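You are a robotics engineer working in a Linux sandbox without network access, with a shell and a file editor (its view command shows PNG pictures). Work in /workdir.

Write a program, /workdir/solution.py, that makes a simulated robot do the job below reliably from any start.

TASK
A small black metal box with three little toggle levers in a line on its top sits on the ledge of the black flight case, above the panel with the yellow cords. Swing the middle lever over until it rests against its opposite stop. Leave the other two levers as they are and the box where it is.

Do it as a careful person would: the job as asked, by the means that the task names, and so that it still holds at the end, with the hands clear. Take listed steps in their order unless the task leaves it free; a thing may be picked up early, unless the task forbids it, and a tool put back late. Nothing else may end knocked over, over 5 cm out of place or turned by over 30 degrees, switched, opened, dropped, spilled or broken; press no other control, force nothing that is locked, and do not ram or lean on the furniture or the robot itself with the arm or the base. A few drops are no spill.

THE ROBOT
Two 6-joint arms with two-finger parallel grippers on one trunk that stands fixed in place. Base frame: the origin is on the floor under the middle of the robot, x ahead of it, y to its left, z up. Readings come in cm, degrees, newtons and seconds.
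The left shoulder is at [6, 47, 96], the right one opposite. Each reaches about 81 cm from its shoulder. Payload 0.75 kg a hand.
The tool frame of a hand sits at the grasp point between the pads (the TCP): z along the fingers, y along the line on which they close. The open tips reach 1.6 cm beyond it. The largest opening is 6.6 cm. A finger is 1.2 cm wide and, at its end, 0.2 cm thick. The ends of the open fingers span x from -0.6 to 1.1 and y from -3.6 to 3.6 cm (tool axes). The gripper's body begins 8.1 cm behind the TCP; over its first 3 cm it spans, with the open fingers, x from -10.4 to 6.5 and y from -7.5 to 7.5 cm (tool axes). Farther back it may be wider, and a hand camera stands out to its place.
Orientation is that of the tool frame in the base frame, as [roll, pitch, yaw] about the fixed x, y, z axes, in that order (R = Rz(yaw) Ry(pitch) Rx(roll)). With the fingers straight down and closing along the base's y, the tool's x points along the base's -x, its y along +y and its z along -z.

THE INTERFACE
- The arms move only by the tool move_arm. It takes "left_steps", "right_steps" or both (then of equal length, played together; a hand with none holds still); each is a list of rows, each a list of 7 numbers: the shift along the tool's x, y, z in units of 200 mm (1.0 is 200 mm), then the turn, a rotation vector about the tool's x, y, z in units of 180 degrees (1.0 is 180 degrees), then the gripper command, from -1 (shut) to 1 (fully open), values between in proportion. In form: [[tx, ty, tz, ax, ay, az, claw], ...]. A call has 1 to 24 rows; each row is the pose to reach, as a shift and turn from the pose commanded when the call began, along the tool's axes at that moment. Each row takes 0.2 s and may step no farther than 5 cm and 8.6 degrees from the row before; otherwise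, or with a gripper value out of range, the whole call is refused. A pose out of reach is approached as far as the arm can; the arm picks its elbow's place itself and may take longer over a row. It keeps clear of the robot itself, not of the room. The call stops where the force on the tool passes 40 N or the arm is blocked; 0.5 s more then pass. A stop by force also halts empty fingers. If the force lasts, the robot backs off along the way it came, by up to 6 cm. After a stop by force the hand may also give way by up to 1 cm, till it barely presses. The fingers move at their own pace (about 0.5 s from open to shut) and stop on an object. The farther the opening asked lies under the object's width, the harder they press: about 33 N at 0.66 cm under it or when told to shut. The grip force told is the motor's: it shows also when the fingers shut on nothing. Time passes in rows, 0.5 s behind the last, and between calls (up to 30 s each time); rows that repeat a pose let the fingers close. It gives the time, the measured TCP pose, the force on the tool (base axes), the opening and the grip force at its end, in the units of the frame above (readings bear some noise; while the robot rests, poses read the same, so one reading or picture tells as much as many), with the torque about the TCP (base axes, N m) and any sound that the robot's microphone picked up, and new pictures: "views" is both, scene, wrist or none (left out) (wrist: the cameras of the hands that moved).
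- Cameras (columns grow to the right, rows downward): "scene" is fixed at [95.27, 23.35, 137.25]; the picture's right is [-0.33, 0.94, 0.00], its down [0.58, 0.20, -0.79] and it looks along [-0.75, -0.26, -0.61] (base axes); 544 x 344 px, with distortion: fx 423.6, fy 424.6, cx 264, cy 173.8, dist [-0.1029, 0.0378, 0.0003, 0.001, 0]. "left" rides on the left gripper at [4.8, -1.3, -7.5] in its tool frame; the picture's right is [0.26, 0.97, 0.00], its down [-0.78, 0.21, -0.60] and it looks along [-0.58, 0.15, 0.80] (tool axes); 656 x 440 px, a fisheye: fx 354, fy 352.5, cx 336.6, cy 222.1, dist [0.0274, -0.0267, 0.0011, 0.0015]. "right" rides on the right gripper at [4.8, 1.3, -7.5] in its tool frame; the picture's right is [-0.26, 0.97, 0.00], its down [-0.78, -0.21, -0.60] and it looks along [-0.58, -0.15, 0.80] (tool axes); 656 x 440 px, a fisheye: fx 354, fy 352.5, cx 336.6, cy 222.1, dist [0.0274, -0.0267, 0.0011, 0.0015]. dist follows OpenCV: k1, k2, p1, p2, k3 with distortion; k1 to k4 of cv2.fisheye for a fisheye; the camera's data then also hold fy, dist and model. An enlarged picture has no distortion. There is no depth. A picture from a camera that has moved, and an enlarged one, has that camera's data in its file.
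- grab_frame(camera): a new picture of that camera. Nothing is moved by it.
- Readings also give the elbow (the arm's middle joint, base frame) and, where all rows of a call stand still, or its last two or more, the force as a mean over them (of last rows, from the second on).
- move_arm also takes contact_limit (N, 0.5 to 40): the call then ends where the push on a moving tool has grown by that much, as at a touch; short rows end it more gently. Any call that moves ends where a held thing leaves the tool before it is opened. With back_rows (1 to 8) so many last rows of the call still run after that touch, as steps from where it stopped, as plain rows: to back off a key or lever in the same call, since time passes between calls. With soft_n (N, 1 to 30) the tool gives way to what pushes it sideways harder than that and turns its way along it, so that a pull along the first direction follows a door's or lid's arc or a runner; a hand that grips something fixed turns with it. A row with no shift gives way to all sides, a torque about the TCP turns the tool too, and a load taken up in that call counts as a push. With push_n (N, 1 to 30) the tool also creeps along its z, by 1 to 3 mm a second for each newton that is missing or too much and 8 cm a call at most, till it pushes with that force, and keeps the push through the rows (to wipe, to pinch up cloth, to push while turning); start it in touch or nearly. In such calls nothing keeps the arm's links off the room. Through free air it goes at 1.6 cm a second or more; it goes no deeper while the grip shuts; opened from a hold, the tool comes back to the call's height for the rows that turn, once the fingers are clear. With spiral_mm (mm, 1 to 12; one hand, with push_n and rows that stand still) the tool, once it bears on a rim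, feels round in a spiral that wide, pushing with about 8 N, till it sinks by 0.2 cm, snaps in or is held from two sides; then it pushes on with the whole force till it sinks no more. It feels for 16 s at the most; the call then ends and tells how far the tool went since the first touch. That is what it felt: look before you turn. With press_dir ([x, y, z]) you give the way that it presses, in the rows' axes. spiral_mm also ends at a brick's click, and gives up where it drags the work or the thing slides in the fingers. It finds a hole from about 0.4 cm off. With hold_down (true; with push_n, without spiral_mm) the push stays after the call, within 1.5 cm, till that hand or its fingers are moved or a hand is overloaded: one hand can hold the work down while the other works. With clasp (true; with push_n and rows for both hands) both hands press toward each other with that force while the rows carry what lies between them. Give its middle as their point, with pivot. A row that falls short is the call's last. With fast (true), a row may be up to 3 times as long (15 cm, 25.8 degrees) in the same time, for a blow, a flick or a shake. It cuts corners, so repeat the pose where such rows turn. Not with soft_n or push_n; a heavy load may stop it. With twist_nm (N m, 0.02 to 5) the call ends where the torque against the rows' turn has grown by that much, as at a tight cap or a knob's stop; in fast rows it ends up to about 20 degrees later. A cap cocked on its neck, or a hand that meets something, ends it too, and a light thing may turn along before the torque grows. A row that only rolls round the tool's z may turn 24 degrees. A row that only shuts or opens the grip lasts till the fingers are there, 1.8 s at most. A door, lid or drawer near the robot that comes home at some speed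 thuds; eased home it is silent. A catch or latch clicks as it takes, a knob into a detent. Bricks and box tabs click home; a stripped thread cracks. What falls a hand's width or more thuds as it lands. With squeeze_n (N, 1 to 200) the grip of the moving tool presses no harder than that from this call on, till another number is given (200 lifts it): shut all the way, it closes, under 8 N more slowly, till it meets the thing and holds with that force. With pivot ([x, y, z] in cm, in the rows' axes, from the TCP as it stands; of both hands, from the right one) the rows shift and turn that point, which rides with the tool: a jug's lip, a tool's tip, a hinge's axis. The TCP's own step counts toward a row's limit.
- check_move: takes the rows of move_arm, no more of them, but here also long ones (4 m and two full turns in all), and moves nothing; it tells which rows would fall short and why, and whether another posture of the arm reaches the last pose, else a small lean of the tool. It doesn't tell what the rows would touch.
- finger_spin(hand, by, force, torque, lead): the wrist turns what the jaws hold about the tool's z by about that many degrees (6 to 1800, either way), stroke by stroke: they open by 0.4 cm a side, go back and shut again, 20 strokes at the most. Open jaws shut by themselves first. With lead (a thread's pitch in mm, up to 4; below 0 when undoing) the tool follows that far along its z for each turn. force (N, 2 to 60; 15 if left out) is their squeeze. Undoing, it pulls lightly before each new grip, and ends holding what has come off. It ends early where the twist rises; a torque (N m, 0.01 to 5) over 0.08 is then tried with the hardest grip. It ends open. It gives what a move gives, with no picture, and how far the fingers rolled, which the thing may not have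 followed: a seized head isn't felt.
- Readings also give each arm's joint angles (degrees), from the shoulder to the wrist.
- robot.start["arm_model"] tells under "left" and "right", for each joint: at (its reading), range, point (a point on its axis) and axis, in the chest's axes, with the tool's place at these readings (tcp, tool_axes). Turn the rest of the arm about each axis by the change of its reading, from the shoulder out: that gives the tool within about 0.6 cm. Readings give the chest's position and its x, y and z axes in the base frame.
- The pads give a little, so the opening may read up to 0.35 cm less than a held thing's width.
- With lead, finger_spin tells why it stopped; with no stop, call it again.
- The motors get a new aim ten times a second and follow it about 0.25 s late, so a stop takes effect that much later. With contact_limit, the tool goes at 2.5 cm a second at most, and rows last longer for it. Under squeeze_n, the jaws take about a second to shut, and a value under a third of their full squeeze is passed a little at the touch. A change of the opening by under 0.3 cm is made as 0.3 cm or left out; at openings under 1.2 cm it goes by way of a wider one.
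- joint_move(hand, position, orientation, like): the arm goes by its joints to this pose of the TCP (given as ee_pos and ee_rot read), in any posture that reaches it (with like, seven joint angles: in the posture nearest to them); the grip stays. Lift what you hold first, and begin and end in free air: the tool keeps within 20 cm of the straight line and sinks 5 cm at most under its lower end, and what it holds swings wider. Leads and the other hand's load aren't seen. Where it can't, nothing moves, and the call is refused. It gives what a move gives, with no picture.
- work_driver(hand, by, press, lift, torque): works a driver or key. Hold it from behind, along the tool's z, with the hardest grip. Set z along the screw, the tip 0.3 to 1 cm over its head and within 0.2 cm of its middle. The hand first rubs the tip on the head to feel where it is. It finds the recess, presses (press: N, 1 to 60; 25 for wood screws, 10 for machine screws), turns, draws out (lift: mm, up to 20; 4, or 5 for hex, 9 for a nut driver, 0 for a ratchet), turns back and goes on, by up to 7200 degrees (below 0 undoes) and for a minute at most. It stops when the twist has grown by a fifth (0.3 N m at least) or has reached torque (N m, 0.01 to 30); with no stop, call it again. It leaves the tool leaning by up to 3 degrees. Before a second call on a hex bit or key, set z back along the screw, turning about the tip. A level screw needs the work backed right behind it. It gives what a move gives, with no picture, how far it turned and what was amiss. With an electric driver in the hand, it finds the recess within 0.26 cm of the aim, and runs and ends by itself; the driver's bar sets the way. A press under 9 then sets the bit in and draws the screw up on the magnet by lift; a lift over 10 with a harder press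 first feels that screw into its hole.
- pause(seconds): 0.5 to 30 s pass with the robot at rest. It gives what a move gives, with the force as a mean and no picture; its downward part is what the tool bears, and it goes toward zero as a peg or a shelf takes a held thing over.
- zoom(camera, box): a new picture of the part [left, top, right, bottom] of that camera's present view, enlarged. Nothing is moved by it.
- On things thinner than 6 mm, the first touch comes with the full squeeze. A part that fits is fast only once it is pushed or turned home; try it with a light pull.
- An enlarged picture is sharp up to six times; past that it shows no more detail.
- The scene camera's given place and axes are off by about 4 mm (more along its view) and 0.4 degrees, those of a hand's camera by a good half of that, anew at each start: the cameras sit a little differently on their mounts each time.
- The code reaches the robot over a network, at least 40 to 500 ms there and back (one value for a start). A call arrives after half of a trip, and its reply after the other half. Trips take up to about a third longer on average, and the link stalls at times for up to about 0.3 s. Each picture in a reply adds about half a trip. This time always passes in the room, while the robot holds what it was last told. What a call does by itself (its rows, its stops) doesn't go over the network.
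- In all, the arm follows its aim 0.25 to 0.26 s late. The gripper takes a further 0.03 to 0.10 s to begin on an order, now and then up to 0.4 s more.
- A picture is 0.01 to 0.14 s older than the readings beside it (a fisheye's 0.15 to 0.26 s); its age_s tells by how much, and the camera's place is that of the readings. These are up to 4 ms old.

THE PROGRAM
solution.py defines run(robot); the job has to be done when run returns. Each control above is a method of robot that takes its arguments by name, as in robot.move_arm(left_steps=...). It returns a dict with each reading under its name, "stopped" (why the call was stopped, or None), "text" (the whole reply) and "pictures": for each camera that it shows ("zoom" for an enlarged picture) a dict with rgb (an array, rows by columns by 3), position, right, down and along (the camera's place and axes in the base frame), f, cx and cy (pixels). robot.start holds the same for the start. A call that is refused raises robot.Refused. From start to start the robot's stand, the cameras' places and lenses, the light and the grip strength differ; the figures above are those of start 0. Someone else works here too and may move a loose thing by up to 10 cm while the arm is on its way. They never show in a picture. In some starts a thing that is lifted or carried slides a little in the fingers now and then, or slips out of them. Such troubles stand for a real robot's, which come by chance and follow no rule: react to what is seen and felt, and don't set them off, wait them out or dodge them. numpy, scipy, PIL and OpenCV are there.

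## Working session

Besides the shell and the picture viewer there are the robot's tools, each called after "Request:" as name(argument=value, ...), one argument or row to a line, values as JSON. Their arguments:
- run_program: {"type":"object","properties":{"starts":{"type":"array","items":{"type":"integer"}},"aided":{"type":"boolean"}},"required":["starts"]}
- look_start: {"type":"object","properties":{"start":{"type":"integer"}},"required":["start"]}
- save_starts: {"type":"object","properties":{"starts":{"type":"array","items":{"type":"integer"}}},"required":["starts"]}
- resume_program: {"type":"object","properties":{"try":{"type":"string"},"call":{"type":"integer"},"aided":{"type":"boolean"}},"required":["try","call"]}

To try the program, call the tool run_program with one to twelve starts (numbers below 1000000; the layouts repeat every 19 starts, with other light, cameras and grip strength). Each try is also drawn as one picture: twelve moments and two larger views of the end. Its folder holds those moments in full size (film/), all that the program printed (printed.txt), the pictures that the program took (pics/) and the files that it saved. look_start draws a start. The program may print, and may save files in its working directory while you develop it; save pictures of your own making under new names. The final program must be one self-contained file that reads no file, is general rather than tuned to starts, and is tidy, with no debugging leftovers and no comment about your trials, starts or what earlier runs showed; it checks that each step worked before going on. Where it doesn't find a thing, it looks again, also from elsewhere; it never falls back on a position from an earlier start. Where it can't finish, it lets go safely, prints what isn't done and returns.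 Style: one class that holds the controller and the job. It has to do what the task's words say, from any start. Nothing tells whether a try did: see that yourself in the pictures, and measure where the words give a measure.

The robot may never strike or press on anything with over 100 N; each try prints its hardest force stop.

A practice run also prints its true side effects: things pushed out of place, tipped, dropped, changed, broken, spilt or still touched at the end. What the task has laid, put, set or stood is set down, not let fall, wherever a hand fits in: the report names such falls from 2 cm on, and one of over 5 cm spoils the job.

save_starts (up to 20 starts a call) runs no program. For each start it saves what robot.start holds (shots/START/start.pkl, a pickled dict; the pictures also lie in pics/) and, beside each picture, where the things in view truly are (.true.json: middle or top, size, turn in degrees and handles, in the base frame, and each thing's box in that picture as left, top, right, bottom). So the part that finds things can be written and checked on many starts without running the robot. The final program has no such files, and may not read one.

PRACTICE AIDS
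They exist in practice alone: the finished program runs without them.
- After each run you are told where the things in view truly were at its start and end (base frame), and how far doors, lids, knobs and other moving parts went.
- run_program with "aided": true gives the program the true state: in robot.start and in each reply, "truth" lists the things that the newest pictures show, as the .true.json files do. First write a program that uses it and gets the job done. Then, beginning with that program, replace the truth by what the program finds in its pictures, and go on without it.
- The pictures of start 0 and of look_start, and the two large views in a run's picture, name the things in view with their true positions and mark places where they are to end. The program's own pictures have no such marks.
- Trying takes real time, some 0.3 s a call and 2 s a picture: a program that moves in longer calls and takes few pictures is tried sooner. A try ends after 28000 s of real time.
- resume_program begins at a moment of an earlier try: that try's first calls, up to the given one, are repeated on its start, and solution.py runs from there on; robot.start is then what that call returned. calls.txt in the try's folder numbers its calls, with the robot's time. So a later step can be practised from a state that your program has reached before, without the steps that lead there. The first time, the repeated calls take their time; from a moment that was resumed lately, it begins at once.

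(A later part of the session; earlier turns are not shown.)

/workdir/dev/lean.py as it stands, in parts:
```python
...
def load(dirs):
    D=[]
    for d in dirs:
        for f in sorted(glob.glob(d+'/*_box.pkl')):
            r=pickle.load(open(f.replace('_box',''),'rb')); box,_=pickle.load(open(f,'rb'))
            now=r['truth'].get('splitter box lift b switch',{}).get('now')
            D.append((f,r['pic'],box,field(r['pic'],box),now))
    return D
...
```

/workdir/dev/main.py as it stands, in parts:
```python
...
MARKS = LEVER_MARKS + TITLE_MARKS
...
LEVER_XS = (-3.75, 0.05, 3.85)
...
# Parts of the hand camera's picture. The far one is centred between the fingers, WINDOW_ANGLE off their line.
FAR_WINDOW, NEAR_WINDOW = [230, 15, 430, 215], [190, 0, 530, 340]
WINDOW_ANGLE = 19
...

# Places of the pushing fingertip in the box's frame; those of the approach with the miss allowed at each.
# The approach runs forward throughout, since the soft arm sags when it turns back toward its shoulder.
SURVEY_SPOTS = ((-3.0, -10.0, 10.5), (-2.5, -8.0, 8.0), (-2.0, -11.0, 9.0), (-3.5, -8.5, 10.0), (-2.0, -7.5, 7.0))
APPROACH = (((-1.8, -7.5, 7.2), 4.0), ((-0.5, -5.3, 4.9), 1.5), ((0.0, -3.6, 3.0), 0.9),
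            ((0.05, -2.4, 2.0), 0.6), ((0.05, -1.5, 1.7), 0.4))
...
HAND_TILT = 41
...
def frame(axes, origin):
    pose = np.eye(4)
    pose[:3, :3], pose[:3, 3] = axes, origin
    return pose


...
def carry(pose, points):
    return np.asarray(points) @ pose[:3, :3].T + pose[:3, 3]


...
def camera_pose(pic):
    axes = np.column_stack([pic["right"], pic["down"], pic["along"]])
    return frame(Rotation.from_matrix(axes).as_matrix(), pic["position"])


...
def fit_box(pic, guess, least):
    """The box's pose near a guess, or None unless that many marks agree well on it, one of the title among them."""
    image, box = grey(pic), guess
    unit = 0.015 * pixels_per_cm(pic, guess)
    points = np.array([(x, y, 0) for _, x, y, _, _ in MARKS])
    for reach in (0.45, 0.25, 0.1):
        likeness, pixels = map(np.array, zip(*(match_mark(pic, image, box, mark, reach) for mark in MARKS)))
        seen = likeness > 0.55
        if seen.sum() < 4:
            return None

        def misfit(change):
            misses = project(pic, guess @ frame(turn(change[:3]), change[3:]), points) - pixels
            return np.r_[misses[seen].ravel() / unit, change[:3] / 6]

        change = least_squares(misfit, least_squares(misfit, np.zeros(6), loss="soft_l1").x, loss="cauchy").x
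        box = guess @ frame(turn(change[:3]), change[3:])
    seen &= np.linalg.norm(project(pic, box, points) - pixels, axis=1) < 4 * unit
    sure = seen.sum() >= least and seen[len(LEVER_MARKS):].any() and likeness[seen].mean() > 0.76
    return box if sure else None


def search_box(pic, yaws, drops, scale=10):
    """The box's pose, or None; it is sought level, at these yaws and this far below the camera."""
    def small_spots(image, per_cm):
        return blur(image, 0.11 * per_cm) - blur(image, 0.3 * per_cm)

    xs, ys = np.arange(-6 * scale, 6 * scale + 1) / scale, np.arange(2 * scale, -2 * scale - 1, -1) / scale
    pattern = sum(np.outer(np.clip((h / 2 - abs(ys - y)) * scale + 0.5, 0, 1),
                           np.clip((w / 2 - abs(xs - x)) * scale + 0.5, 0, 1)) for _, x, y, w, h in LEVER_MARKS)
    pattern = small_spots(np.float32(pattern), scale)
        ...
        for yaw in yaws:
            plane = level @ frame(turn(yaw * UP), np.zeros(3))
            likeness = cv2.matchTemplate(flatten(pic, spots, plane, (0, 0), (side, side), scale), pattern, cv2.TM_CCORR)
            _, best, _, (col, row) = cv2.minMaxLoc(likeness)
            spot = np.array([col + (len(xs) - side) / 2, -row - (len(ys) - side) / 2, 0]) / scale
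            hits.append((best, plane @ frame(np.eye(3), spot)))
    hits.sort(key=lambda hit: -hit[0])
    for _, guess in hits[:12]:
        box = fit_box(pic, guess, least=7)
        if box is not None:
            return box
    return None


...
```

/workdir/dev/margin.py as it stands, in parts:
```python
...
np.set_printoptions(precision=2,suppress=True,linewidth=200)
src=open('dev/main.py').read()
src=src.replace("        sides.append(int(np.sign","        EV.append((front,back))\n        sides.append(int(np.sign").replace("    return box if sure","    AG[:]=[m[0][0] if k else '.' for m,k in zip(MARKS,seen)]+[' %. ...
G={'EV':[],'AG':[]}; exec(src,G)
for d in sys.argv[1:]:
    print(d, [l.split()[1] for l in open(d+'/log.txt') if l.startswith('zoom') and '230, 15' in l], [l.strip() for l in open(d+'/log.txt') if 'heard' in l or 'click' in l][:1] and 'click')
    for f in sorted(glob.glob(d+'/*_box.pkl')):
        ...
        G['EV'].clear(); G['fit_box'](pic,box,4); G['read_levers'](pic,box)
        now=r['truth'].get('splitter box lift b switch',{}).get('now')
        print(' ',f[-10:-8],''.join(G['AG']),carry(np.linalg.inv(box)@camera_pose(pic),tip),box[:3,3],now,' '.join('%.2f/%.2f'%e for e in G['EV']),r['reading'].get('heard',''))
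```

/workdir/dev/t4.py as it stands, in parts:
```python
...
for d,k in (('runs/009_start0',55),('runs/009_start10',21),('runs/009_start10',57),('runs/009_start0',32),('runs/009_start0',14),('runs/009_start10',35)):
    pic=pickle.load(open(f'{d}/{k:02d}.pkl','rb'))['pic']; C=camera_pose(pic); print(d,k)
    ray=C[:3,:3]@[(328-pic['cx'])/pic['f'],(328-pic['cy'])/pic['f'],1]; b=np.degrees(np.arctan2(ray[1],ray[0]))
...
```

View /workdir/pics/m.png

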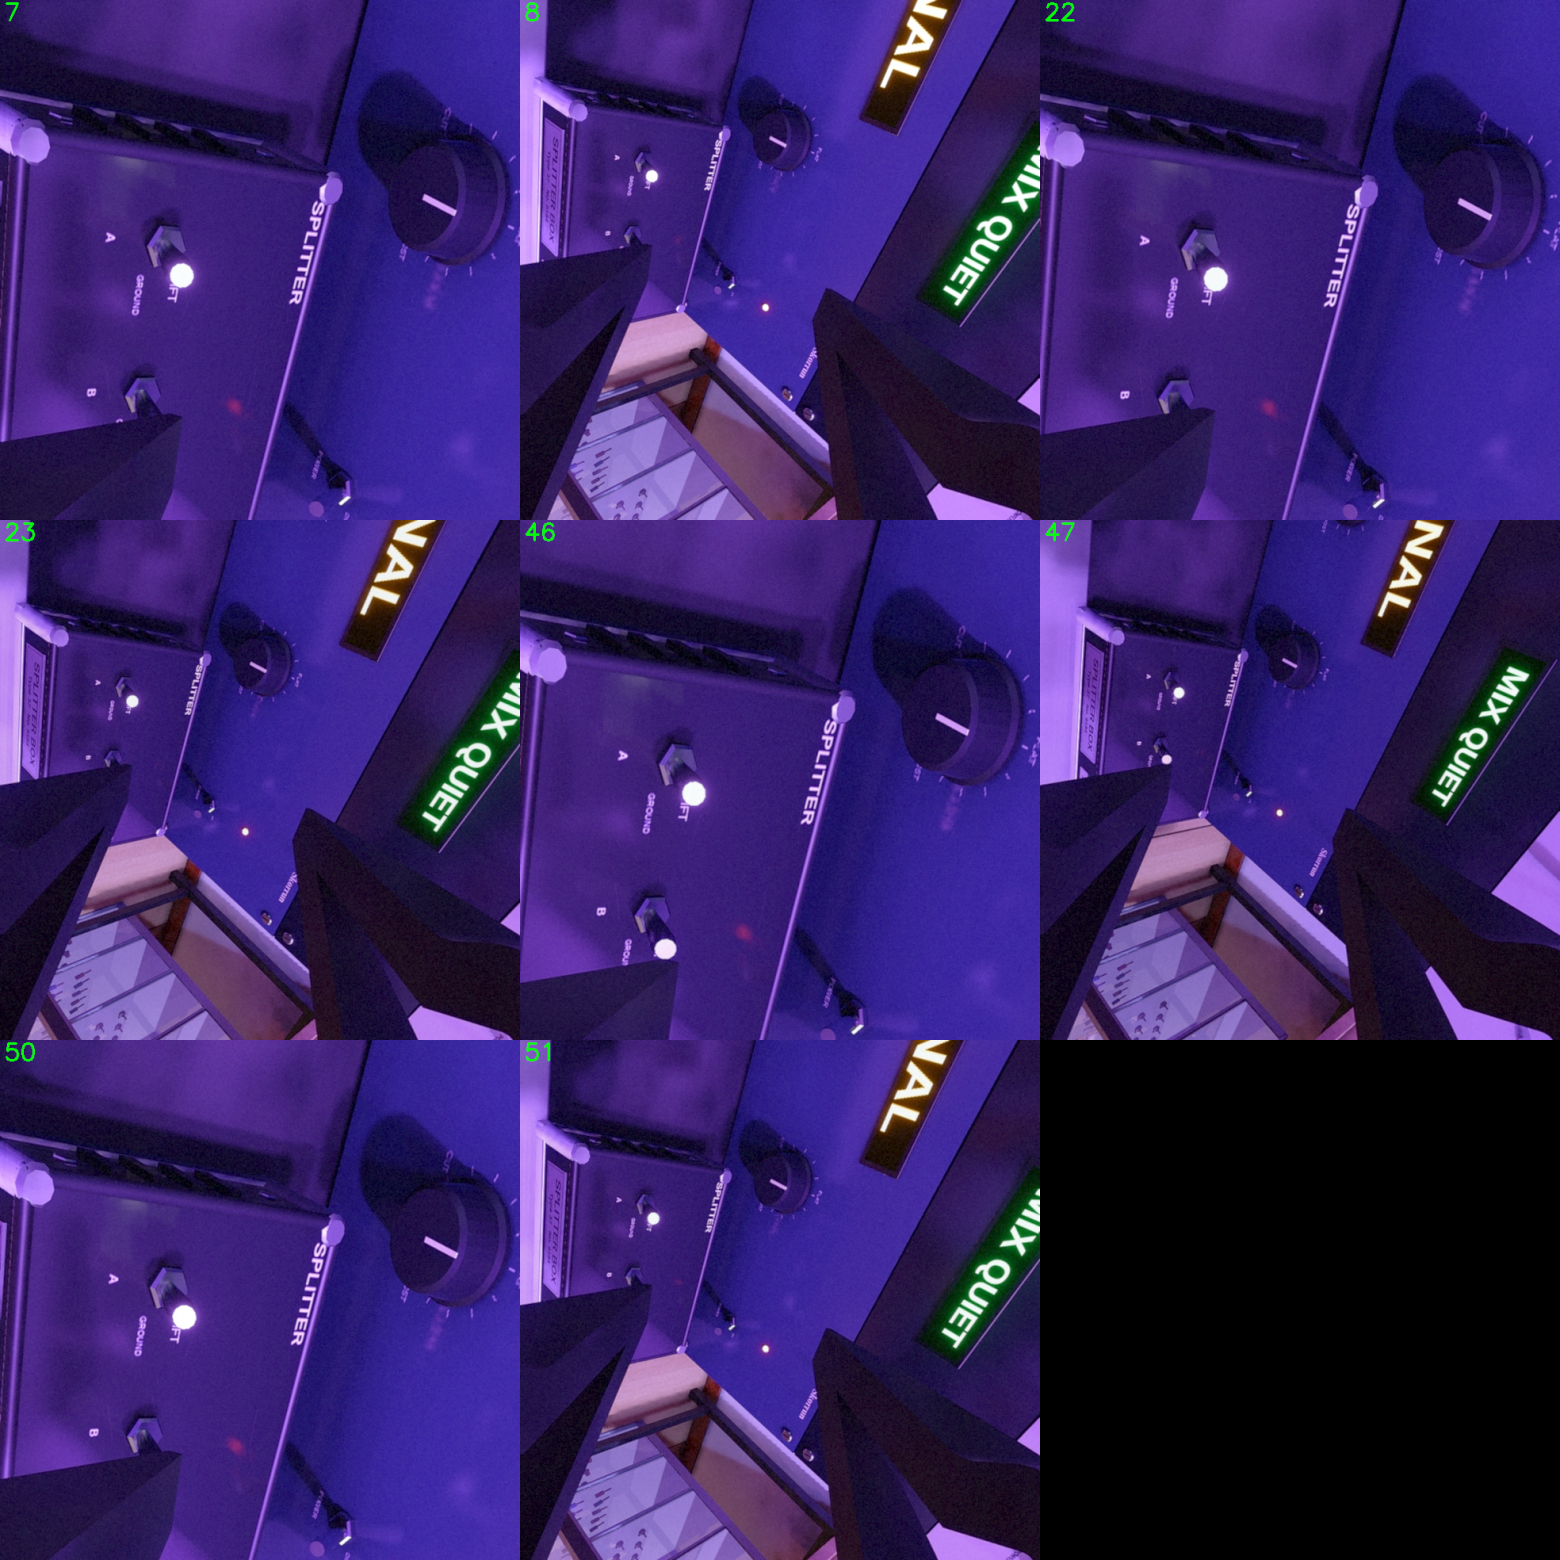

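```bash
cd /workdir && cat > dev/spots.py <<'E'
import sys,pickle; sys.path.insert(0,'dev')
from main import *
np.set_printoptions(precision=2,suppress=True,linewidth=200)
r=pickle.load(open('runs/010_start9/08.pkl','rb')); rd=r['reading']
hand=frame(Rotation.from_euler('xyz',rd['left_ee_rot'],degrees=True).as_matrix(),rd['left_ee_pos'])
mount=np.linalg.inv(hand)@camera_pose(r['pic']); tip=np.array([-2.13,-2.16,10.36])
def fish(p):
    p=np.atleast_2d(p); rad=np.hypot(p[:,:1],p[:,1:2]); return 354*np.arctan2(rad,p[:,2:])*p[:,:2]/rad+[336.6,222.1]
# finger masks in the fisheye from picture 8 (520 px montage coordinates -> zoom rays)
pic=r['pic']; S=pic['rgb'].shape[0]/520
def poly(pts):
    pts=np.array(pts,float); pts=np.vstack([np.linspace(a,b,20) for a,b in zip(pts,np.roll(pts,-1,0))])*S
    rays=np.c_[(pts-[pic['cx'],pic['cy']])/pic['f'],np.ones(len(pts))]; return fish(rays)
mask=np.zeros((440,656),np.uint8)
for P in ([(0,268),(130,245),(128,285),(10,519),(-200,519),(-200,300)],[(306,288),(293,320),(315,519),(700,519),(700,450),(519,420)]):
    cv2.fillPoly(mask,[poly(P).round().astype(np.int32)],1)
pts=np.array([(x,y,0) for _,x,y,_,_ in MARKS]); ends=np.array([(w/2+.15,0,0) for _,x,y,w,_ in MARKS])
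lev=np.array([(x,s*0.8,2.0) for x in LEVER_XS for s in (-1,1)])
def cam(spot):
    sin, cos = np.sin(np.radians(HAND_TILT)), np.cos(np.radians(HAND_TILT))
    axes=np.column_stack([(-1, 0, 0), (0, cos, sin), (0, sin, -cos)])
    return frame(axes,np.array(spot)-axes@carry(mount,tip))@mount
def vis(c,p):
    px=fish(carry(np.linalg.inv(c),p)); ok=(px[:,1]>2)&(px[:,1]<438)&(px[:,0]>2)&(px[:,0]<654)
    q=np.clip(px.round().astype(int),0,[655,439]); return ok&(mask[q[:,1],q[:,0]]==0)
rng=np.random.default_rng(0); errs=rng.normal(size=(200,3))*[2,2,1.5]
def score(spot):
    n=[];L=[]
    for e in errs:
        c=cam(np.array(spot)+e); v=vis(c,pts+ends)&vis(c,pts-ends); n.append(v.sum()*v[9:].any()); L.append(vis(c,lev).all())
    n=np.array(n); return (n>=7).mean(),(n>=5).mean(),np.mean(L)
if __name__=='__main__':
    for s in SURVEY_SPOTS: print(s,score(s),np.linalg.norm(cam(s)[:3,3]).round(1))
    res=[]
    for x in (-6,-5,-4,-3,-2,-1,0):
        for y in (-10,-12,-14,-16):
            for z in (9,11,13,15):
                res.append((score((x,y,z)),(x,y,z)))
    res.sort(key=lambda t:-sum(t[0]))
    for sc,s in res[:30]: print(s,sc,np.linalg.norm(cam(s)[:3,3]).round(1),fish(carry(np.linalg.inv(cam(s)),np.zeros(3))).round())
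E
python dev/spots.py
```

```text
(-3.0, -10.0, 10.5) (np.float64(0.94), np.float64(0.985), np.float64(0.9)) 25.3
(-2.5, -8.0, 8.0) (np.float64(0.91), np.float64(0.97), np.float64(0.885)) 22.1
(-2.0, -11.0, 9.0) (np.float64(0.97), np.float64(0.97), np.float64(0.96)) 24.6
(-3.5, -8.5, 10.0) (np.float64(0.88), np.float64(0.98), np.float64(0.83)) 24.2
(-2.0, -7.5, 7.0) (np.float64(0.92), np.float64(0.965), np.float64(0.88)) 21.0
(-6, -14, 11) (np.float64(1.0), np.float64(1.0), np.float64(1.0)) 29.3 [[332. 133.]]
(-6, -14, 13) (np.float64(1.0), np.float64(1.0), np.float64(1.0)) 30.6 [[317. 123.]]
(-6, -16, 13) (np.float64(1.0), np.float64(1.0), np.float64(1.0)) 31.9 [[334. 121.]]
(-6, -16, 15) (np.float64(1.0), np.float64(1.0), np.float64(1.0)) 33.3 [[320. 113.]]
(-5, -14, 11) (np.float64(1.0), np.float64(1.0), np.float64(1.0)) 28.9 [[335. 122.]]
(-5, -14, 13) (np.float64(1.0), np.float64(1.0), np.float64(1.0)) 30.3 [[320. 112.]]
(-5, -16, 13) (np.float64(1.0), np.float64(1.0), np.float64(1.0)) 31.6 [[337. 111.]]
(-5, -16, 15) (np.float64(1.0), np.float64(1.0), np.float64(1.0)) 32.9 [[323. 103.]]
(-4, -14, 11) (np.float64(1.0), np.float64(1.0), np.float64(0.995)) 28.6 [[338. 111.]]
(-4, -16, 13) (np.float64(1.0), np.float64(1.0), np.float64(0.995)) 31.3 [[340. 101.]]
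(-6, -12, 9) (np.float64(1.0), np.float64(1.0), np.float64(0.99)) 26.7 [[328. 146.]]
(-6, -16, 11) (np.float64(1.0), np.float64(1.0), np.float64(0.99)) 30.7 [[349. 131.]]
(-5, -12, 9) (np.float64(1.0), np.float64(1.0), np.float64(0.99)) 26.3 [[332. 135.]]
(-4, -16, 11) (np.float64(1.0), np.float64(1.0), np.float64(0.99)) 30.0 [[355. 110.]]
(-5, -16, 11) (np.float64(1.0), np.float64(1.0), np.float64(0.985)) 30.3 [[352. 121.]]
(-4, -12, 9) (np.float64(1.0), np.float64(1.0), np.float64(0.985)) 25.9 [[335. 122.]]
(-4, -14, 13) (np.float64(0.995), np.float64(0.995), np.float64(0.99)) 30.0 [[322. 101.]]
(-4, -16, 15) (np.float64(0.995), np.float64(0.995), np.float64(0.99)) 32.7 [[326.  93.]]
(-3, -16, 11) (np.float64(0.995), np.float64(0.995), np.float64(0.985)) 29.7 [[359.  99.]]
(-6, -12, 11) (np.float64(0.985), np.float64(1.0), np.float64(0.985)) 28.0 [[313. 135.]]
(-5, -12, 11) (np.float64(0.985), np.float64(1.0), np.float64(0.985)) 27.6 [[316. 123.]]
(-3, -14, 11) (np.float64(0.99), np.float64(0.99), np.float64(0.99)) 28.3 [[341.  99.]]
(-3, -16, 13) (np.float64(0.99), np.float64(0.99), np.float64(0.99)) 31.0 [[343.  90.]]
(-4, -12, 11) (np.float64(0.99), np.float64(0.995), np.float64(0.98)) 27.3 [[319. 111.]]
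(-4, -14, 9) (np.float64(1.0), np.float64(1.0), np.float64(0.965)) 27.3 [[354. 121.]]
(-3, -16, 9) (np.float64(1.0), np.float64(1.0), np.float64(0.965)) 28.5 [[376. 109.]]
(-2, -16, 9) (np.float64(0.995), np.float64(0.995), np.float64(0.975)) 28.2 [[379.  98.]]
(-6, -14, 9) (np.float64(1.0), np.float64(1.0), np.float64(0.96)) 28.0 [[347. 144.]]
(-3, -14, 13) (np.float64(0.99), np.float64(0.99), np.float64(0.98)) 29.7 [[325.  90.]]
(-3, -16, 15) (np.float64(0.99), np.float64(0.99), np.float64(0.98)) 32.4 [[328.  82.]]
```

```bash
cd /workdir && cat > dev/nearfar.py <<'E'
import sys,pickle,glob,re; sys.path.insert(0,'dev')
from multiprocessing import Pool
import numpy as np, cv2
cv2.setNumThreads(1)
np.set_printoptions(precision=2,suppress=True,linewidth=200)
src=open('dev/main.py').read()
src=re.sub(r"box = fit_box\(pic, guess, least=\d\)","box = fit_box(pic, guess, least=LEAST[0])",src)
src=src.replace("    return box if sure","    AG[:]=[m[0][0] if k else '.' for m,k in zip(MARKS,seen)]+[' %.2f'%likeness[seen].mean()]\n    return box if sure")
G={'AG':[],'LEAST':[7]}; exec(src,G)
def job(a):
    d,k,kind=a
    r=pickle.load(open(f'{d}/{k:02d}.pkl','rb')); pic=r['pic']; out=[]
    true=r['truth'].get('splitter box lift b switch',{}).get('pivot')
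    cam=G['camera_pose'](pic)
    for least in (7,5):
        G['LEAST'][0]=least
        if kind=='far':
            a=cam[:3,2]; hand=r['reading']['left_ee_rot']
            from scipy.spatial.transform import Rotation as R
            x=R.from_euler('xyz',hand,degrees=True).as_matrix()[:,1]; bearing=np.degrees(np.arctan2(x[1],x[0]))-90
            b=G['search_box'](pic,bearing-90+np.arange(-72,73,4),np.geomspace(16,56,23))
        else:
            from scipy.spatial.transform import Rotation as R
            x=-R.from_euler('xyz',r['reading']['left_ee_rot'],degrees=True).as_matrix()[:,0]; yaw=np.degrees(np.arctan2(x[1],x[0]))
            drop=cam[2,3]-(true[2] if true else 78.6)
            b=G['search_box'](pic,yaw+np.arange(-24,25,4),drop*np.geomspace(0.75,1.3,12))
        out.append(None if b is None else (''.join(G['AG']),b[:3,3].round(1).tolist()))
    return d,k,kind,true,out
jobs=[]
for d in sys.argv[1:]:
    for l in open(d+'/log.txt'):
        if l.startswith('zoom') and '[' in l:
            k=int(l.split()[1])
            if '230, 15, 430' in l: jobs.append((d,k,'far'))
            elif '190, 0, 530' in l and k>1: jobs.append((d,k,'near'))
with Pool() as p:
    for r in p.imap(job,jobs): print(*r)
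E
nproc; time python dev/nearfar.py runs/008_* runs/009_* runs/010_* 2>&1 | cut -c1-190
```

```text
< truncated: earlier output is in /tmp/bash_jobs.1000/70880a506477/stdout >
] [None, None]
runs/009_start0 44 far [58.6, 3.9, 78.6] [None, None]
runs/009_start0 45 far [58.6, 3.9, 78.6] [None, None]
runs/009_start0 46 far [58.6, 3.9, 78.6] [None, None]
runs/009_start0 47 far [58.6, 3.9, 78.6] [None, None]
runs/009_start0 48 far [58.6, 3.9, 78.6] [None, None]
runs/009_start0 49 far [58.6, 3.9, 78.6] [None, None]
runs/009_start0 50 far [58.6, 3.9, 78.6] [('AGLBGLCGLST 0.89', [58.3, 2.7, 79.5]), ('AGLBGLCGLST 0.89', [58.3, 2.7, 79.5])]
runs/009_start0 51 far [58.6, 3.9, 78.6] [('AGLBGLCGLST 0.89', [58.4, 2.5, 79.5]), ('AGLBGLCGLST 0.89', [58.4, 2.5, 79.5])]
runs/009_start0 52 far [58.6, 3.9, 78.6] [None, None]
runs/009_start0 53 far [58.6, 3.9, 78.6] [None, None]
runs/009_start0 54 far [58.6, 3.9, 78.6] [None, None]
runs/009_start0 55 far [58.6, 3.9, 78.6] [None, None]
runs/009_start0 56 far [58.6, 3.9, 78.6] [('AGLBGLCGLST 0.91', [58.2, 2.6, 79.4]), ('AGLBGLCGLST 0.91', [58.2, 2.6, 79.4])]
runs/009_start0 57 far [58.6, 3.9, 78.6] [('AGLBGLCGLST 0.92', [58.2, 2.4, 79.4]), ('AGLBGLCGLST 0.92', [58.2, 2.4, 79.4])]
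runs/009_start0 58 far [58.6, 3.9, 78.6] [None, None]
runs/009_start0 59 far [58.6, 3.9, 78.6] [None, None]
runs/009_start0 60 far [58.6, 3.9, 78.6] [None, None]
runs/009_start0 61 far [58.6, 3.9, 78.6] [None, None]
runs/009_start0 62 far [58.6, 3.9, 78.6] [None, None]
runs/009_start0 63 far [58.6, 3.9, 78.6] [None, None]
runs/009_start0 64 far [58.6, 3.9, 78.6] [None, None]
runs/009_start0 65 far [58.6, 3.9, 78.6] [None, None]
runs/009_start0 66 far [58.6, 3.9, 78.6] [None, None]
runs/009_start0 67 far [58.6, 3.9, 78.6] [None, None]
runs/009_start10 2 near [51.6, -3.2, 78.6] [None, None]
runs/009_start10 3 near [51.6, -3.2, 78.6] [None, None]
runs/009_start10 4 near [51.6, -3.2, 78.6] [None, None]
runs/009_start10 5 near [51.6, -3.2, 78.6] [None, None]
runs/009_start10 6 near [51.6, -3.2, 78.6] [None, None]
runs/009_start10 7 near [51.6, -3.2, 78.6] [None, None]
runs/009_start10 8 near [51.6, -3.2, 78.6] [None, None]
runs/009_start10 9 near [51.6, -3.2, 78.6] [None, None]
runs/009_start10 10 near [51.6, -3.2, 78.6] [None, None]
runs/009_start10 11 near [51.6, -3.2, 78.6] [None, None]
runs/009_start10 12 near [51.6, -3.2, 78.6] [None, None]
runs/009_start10 13 far [51.6, -3.2, 78.6] [None, None]
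runs/009_start10 14 far [51.6, -3.2, 78.6] [None, None]
runs/009_start10 15 far [51.6, -3.2, 78.6] [('AGLBGLCGLST 0.94', [50.9, -3.2, 78.9]), ('AGLBGLCGLST 0.94', [50.9, -3.2, 78.9])]
runs/009_start10 16 far [51.6, -3.2, 78.6] [None, None]
runs/009_start10 17 far [51.6, -3.2, 78.6] [('AGLBGLCGLST 0.95', [50.9, -3.0, 78.9]), ('AGLBGLCGLST 0.95', [50.9, -3.0, 78.9])]
runs/009_start10 18 far [51.6, -3.2, 78.6] [None, None]
runs/009_start10 19 far [51.6, -3.2, 78.6] [None, None]
runs/009_start10 20 far [51.6, -3.2, 78.6] [None, None]
runs/009_start10 21 far [51.6, -3.2, 78.6] [None, None]
runs/009_start10 22 far [51.6, -3.2, 78.6] [None, None]
runs/009_start10 23 far [51.6, -3.2, 78.6] [('AGLBGLCGLST 0.96', [50.7, -3.1, 78.9]), ('AGLBGLCGLST 0.96', [50.7, -3.1, 78.9])]
runs/009_start10 24 far [51.6, -3.2, 78.6] [None, None]
runs/009_start10 25 far [51.6, -3.2, 78.6] [None, None]
runs/009_start10 26 far [51.6, -3.2, 78.6] [None, None]
runs/009_start10 27 far [51.6, -3.2, 78.6] [None, None]
runs/009_start10 28 far [51.6, -3.2, 78.6] [None, None]
runs/009_start10 29 far [51.6, -3.2, 78.6] [None, None]
runs/009_start10 30 far [51.6, -3.2, 78.6] [None, None]
runs/009_start10 31 far [51.6, -3.2, 78.6] [None, None]
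runs/009_start10 32 far [51.6, -3.2, 78.6] [None, None]
runs/009_start10 33 far [51.6, -3.2, 78.6] [None, None]
runs/009_start10 34 far [51.6, -3.2, 78.6] [None, None]
runs/009_start10 35 far [51.6, -3.2, 78.6] [('AGLBGLCGLST 0.93', [51.7, -3.3, 79.8]), ('AGLBGLCGLST 0.93', [51.7, -3.3, 79.8])]
runs/009_start10 36 far [51.6, -3.2, 78.6] [None, None]
runs/009_start10 37 far [51.6, -3.2, 78.6] [None, None]
runs/009_start10 38 far [51.6, -3.2, 78.6] [None, None]
runs/009_start10 39 far [51.6, -3.2, 78.6] [No
Still running in the background as job /tmp/bash_jobs.1000/70880a506477 (pid 2439).
```

```bash
sleep 200; J=/tmp/bash_jobs.1000/70880a506477; cat $J/rc; head -1 $J/stdout; grep -c "None, None" $J/stdout; echo; grep -v "None, None" $J/stdout | grep -v "AGLBGLCGLST.*AGLBGLCGLST" | cut -c1-170; echo; grep "near" $J/stdout | grep -v 009_ | grep "None, None"
```

```text
0
2
121

2
runs/008_start0 3 near [58.6, 3.9, 78.6] [('AGLBG.CG.ST 0.93', [58.8, 4.4, 78.8]), ('AGLBG.CG.ST 0.93', [58.8, 4.4, 78.8])]
runs/008_start10 5 near [51.6, -3.2, 78.6] [('AGLBG.CG.ST 0.94', [51.9, -2.4, 78.9]), ('AGLBG.CG.ST 0.94', [51.9, -2.4, 78.9])]
runs/008_start3 3 near [58.6, 3.9, 78.6] [('AGLBG.CG.ST 0.94', [58.9, 4.3, 79.6]), ('AGLBG.CG.ST 0.94', [58.9, 4.3, 79.6])]
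runs/008_start5 5 near [55.1, 0.4, 78.6] [('AGLBG..G.ST 0.89', [55.5, 0.1, 79.6]), ('AGLBG..G.ST 0.89', [55.5, 0.1, 79.6])]
runs/008_start5 18 near [55.1, 0.4, 78.6] [('AGLBGLCG.ST 0.92', [55.6, 0.2, 79.7]), ('AGLBGLCG.ST 0.92', [55.6, 0.2, 79.7])]
runs/009_start0 11 near [58.6, 3.9, 78.6] [None, ('.G..GL..L.T 0.76', [49.5, 42.5, 75.5])]
runs/009_start0 16 far [58.6, 3.9, 78.6] [('..LBGLCGLST 0.88', [58.4, 3.0, 79.6]), ('..LBGLCGLST 0.88', [58.4, 3.0, 79.6])]
runs/009_start10 59 far [51.6, -3.2, 78.6] [('.GL.GL.GL.T 0.87', [50.8, -2.8, 78.5]), ('.GL.GL.GL.T 0.87', [50.8, -2.8, 78.5])]
runs/010_start4 1 far [51.6, -3.2, 78.6] [('AGLBGLC..ST 0.93', [51.2, -3.0, 78.1]), ('AGLBGLC..ST 0.93', [51.2, -3.0, 78.1])]
runs/010_start4 5 far [51.6, -3.2, 78.6] [('AGLBGL...ST 0.93', [51.2, -3.1, 78.1]), ('AGLBGL...ST 0.93', [51.2, -3.1, 78.1])]
runs/010_start4 8 near [51.6, -3.2, 78.6] [('AGLBG..G.ST 0.92', [51.8, -3.1, 78.4]), ('AGLBG..G.ST 0.92', [51.8, -3.1, 78.4])]
runs/010_start4 13 near [51.6, -3.2, 78.6] [('AGLBG.CG.ST 0.89', [52.0, -3.1, 78.5]), ('AGLBG.CG.ST 0.89', [52.0, -3.1, 78.5])]
runs/010_start4 27 far [51.6, -3.2, 78.6] [('AGLBGLC..ST 0.93', [51.2, -3.1, 78.1]), ('AGLBGLC..ST 0.93', [51.2, -3.1, 78.1])]
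runs/010_start4 30 near [51.6, -3.2, 78.6] [('AGLBG..G.ST 0.91', [51.8, -3.1, 78.5]), ('AGLBG..G.ST 0.91', [51.8, -3.1, 78.5])]
runs/010_start9 12 near [58.6, 3.9, 78.6] [('AG.BG..G.ST 0.93', [58.1, 3.4, 77.5]), ('AG.BG..G.ST 0.93', [58.1, 3.4, 77.5])]
runs/010_start9 27 near [58.6, 3.9, 78.6] [('AG.BG..G.ST 0.93', [58.1, 3.4, 77.5]), ('AG.BG..G.ST 0.93', [58.1, 3.4, 77.5])]
runs/010_start9 30 near [58.6, 3.9, 78.6] [('AGLBG.CG.ST 0.94', [58.1, 3.1, 77.7]), ('AGLBG.CG.ST 0.94', [58.1, 3.1, 77.7])]
runs/010_start9 37 near [58.6, 3.9, 78.6] [('AGLBG..G.ST 0.89', [58.2, 3.3, 77.6]), ('AGLBG..G.ST 0.89', [58.2, 3.3, 77.6])]
runs/010_start9 47 near [58.6, 3.9, 78.6] [None, ('AG.B.....ST 0.92', [58.2, 3.6, 77.4])]
runs/010_start9 55 near [58.6, 3.9, 78.6] [('AG.BG..G.ST 0.92', [58.1, 3.4, 77.5]), ('AG.BG..G.ST 0.92', [58.1, 3.4, 77.5])]
runs/010_start9 58 near [58.6, 3.9, 78.6] [('AGLBGLCG.ST 0.91', [58.1, 3.0, 77.7]), ('AGLBGLCG.ST 0.91', [58.1, 3.0, 77.7])]
runs/010_start9 70 near [58.6, 3.9, 78.6] [('AGLBGL.G.ST 0.89', [58.3, 3.4, 77.6]), ('AGLBGL.G.ST 0.89', [58.3, 3.4, 77.6])]

runs/010_start4 4 near [51.6, -3.2, 78.6] [None, None]
runs/010_start9 4 near None [None, None]
runs/010_start9 8 near [58.6, 3.9, 78.6] [None, None]
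runs/010_start9 17 near [58.6, 3.9, 78.6] [None, None]
runs/010_start9 19 near [58.6, 3.9, 78.6] [None, None]
runs/010_start9 23 near [58.6, 3.9, 78.6] [None, None]
runs/010_start9 51 near [58.6, 3.9, 78.6] [None, None]
```

```bash
cd /workdir && python - <<'E'
s=open('dev/main.py').read()
old="SURVEY_SPOTS = ((-3.0, -10.0, 10.5), (-2.5, -8.0, 8.0), (-2.0, -11.0, 9.0), (-3.5, -8.5, 10.0), (-2.0, -7.5, 7.0))\n"
new="SURVEY_SPOTS = ((-4.5, -13.5, 11.0), (-3.0, -11.5, 9.0), (-6.0, -14.0, 12.0), (-2.0, -11.0, 9.0),\n                (-4.0, -15.0, 12.5), (-5.0, -12.0, 9.0), (-2.5, -8.0, 8.0))\n"
assert old in s; s=s.replace(old,new)
old="# Places of the pushing fingertip in the box's frame; those of the approach with the miss allowed at each.\n# The approach runs forward throughout, since the soft arm sags when it turns back toward its shoulder.\n"
new="# Places of the pushing fingertip in the box's frame from which the box is seen between the fingers.\n"
assert old in s; s=s.replace(old,new)
old="APPROACH = ((("
new="# Its way to the lever, with the miss allowed; forward throughout, since the soft arm sags when it turns back.\nAPPROACH = ((("
s=s.replace(old,new)
old="        box = fit_box(pic, guess, least=7)\n        if box is not None:\n            return box"
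assert old in s; s=s.replace(old,old.replace("least=7","least=6"))
open('dev/main.py','w').write(s)
E
sed -n 40,56p dev/main.py; cat dev/main.py dev/debug.py > solution.py; python - <<'E'
import json,glob
for i in range(19):
    out={}
    for f in glob.glob(f'/workdir/shots/{i}/**/*.true.json',recursive=True):
        d=json.load(open(f)); d=d if isinstance(d,list) else d.get('things',d)
        for t in d:
            if 'lift' in t['name'] and 'switch' in t['name']: out[t['name'][-8]]=(t.get('now'),t.get('pivot'))
    print(i,sorted(out.items()))
E
```

```text
RIGHT_SHOULDER = np.array([6.0, -47.0])

# Parts of the hand camera's picture. The far one is centred between the fingers, WINDOW_ANGLE off their line.
FAR_WINDOW, NEAR_WINDOW = [230, 15, 430, 215], [190, 0, 530, 340]
WINDOW_ANGLE = 19

# Where the camera looks for the floor (bearing, dip), and from where and which way it looks for the box.
FLOOR_VIEWS = ((0, 80), (25, 80), (0, 90), (-25, 85), (50, 70), (60, 55))
SWEEP_OFFSETS = ((0, 0, 0), (2, 10, 0), (2, -6, -5))
SWEEP_DIPS, SWEEP_BEARINGS = (48, 33, 63), (-20, -40, 0, -60, 20, 40)

# Places of the pushing fingertip in the box's frame from which the box is seen between the fingers.
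SURVEY_SPOTS = ((-4.5, -13.5, 11.0), (-3.0, -11.5, 9.0), (-6.0, -14.0, 12.0), (-2.0, -11.0, 9.0),
                (-4.0, -15.0, 12.5), (-5.0, -12.0, 9.0), (-2.5, -8.0, 8.0))
# Its way to the lever, with the miss allowed; forward throughout, since the soft arm sags when it turns back.
APPROACH = (((-1.8, -7.5, 7.2), 4.0), ((-0.5, -5.3, 4.9), 1.5), ((0.0, -3.6, 3.0), 0.9),
            ((0.05, -2.4, 2.0), 0.6), ((0.05, -1.5, 1.7), 0.4))
0 [('a', (-0.0, [61.3, 6.6, 78.5])), ('b', (-0.0, [58.6, 3.9, 78.6])), ('c', (-0.0, [56.0, 1.2, 78.6]))]
1 []
2 [('a', (-0.0, [57.8, 3.1, 78.5])), ('b', (-0.0, [55.1, 0.4, 78.6])), ('c', (-0.0, [52.4, -2.3, 78.6]))]
3 []
4 []
5 [('b', (-0.0, [55.1, 0.4, 78.6])), ('c', (-0.0, [52.4, -2.3, 78.6]))]
6 [('a', (-0.0, [61.3, 6.6, 78.5])), ('b', (-0.0, [58.6, 3.9, 78.6])), ('c', (-0.0, [56.0, 1.3, 78.6]))]
7 [('a', (-0.0, [54.3, -0.5, 78.5])), ('b', (-0.0, [51.6, -3.2, 78.6])), ('c', (-0.0, [48.9, -5.8, 78.6]))]
8 []
9 []
10 [('a', (-0.0, [54.3, -0.5, 78.5])), ('b', (-0.0, [51.6, -3.2, 78.6])), ('c', (-0.0, [48.9, -5.8, 78.6]))]
11 [('a', (-0.0, [57.8, 3.1, 78.5])), ('c', (-0.0, [52.4, -2.3, 78.6]))]
12 [('a', (-0.0, [61.3, 6.6, 78.5])), ('b', (-0.0, [58.6, 3.9, 78.6])), ('c', (-0.0, [56.0, 1.2, 78.6]))]
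13 [('a', (-0.0, [54.3, -0.4, 78.5])), ('b', (-0.0, [51.6, -3.1, 78.6])), ('c', (-0.0, [48.9, -5.8, 78.6]))]
14 [('a', (-0.0, [57.8, 3.1, 78.5])), ('b', (-0.0, [55.1, 0.4, 78.6])), ('c', (-0.0, [52.4, -2.3, 78.6]))]
15 [('a', (-0.0, [54.3, -0.5, 78.5])), ('b', (-0.0, [51.6, -3.2, 78.6])), ('c', (-0.0, [48.9, -5.8, 78.6]))]
16 [('a', (-0.0, [57.8, 3.1, 78.5])), ('b', (-0.0, [55.1, 0.4, 78.6])), ('c', (-0.0, [52.4, -2.3, 78.6]))]
17 [('a', (-0.0, [54.3, -0.5, 78.5])), ('b', (-0.0, [51.6, -3.2, 78.6])), ('c', (-0.0, [48.9, -5.8, 78.6]))]
18 [('a', (-0.0, [57.8, 3.1, 78.5])), ('b', (-0.0, [55.1, 0.4, 78.6])), ('c', (-0.0, [52.4, -2.3, 78.6]))]
```

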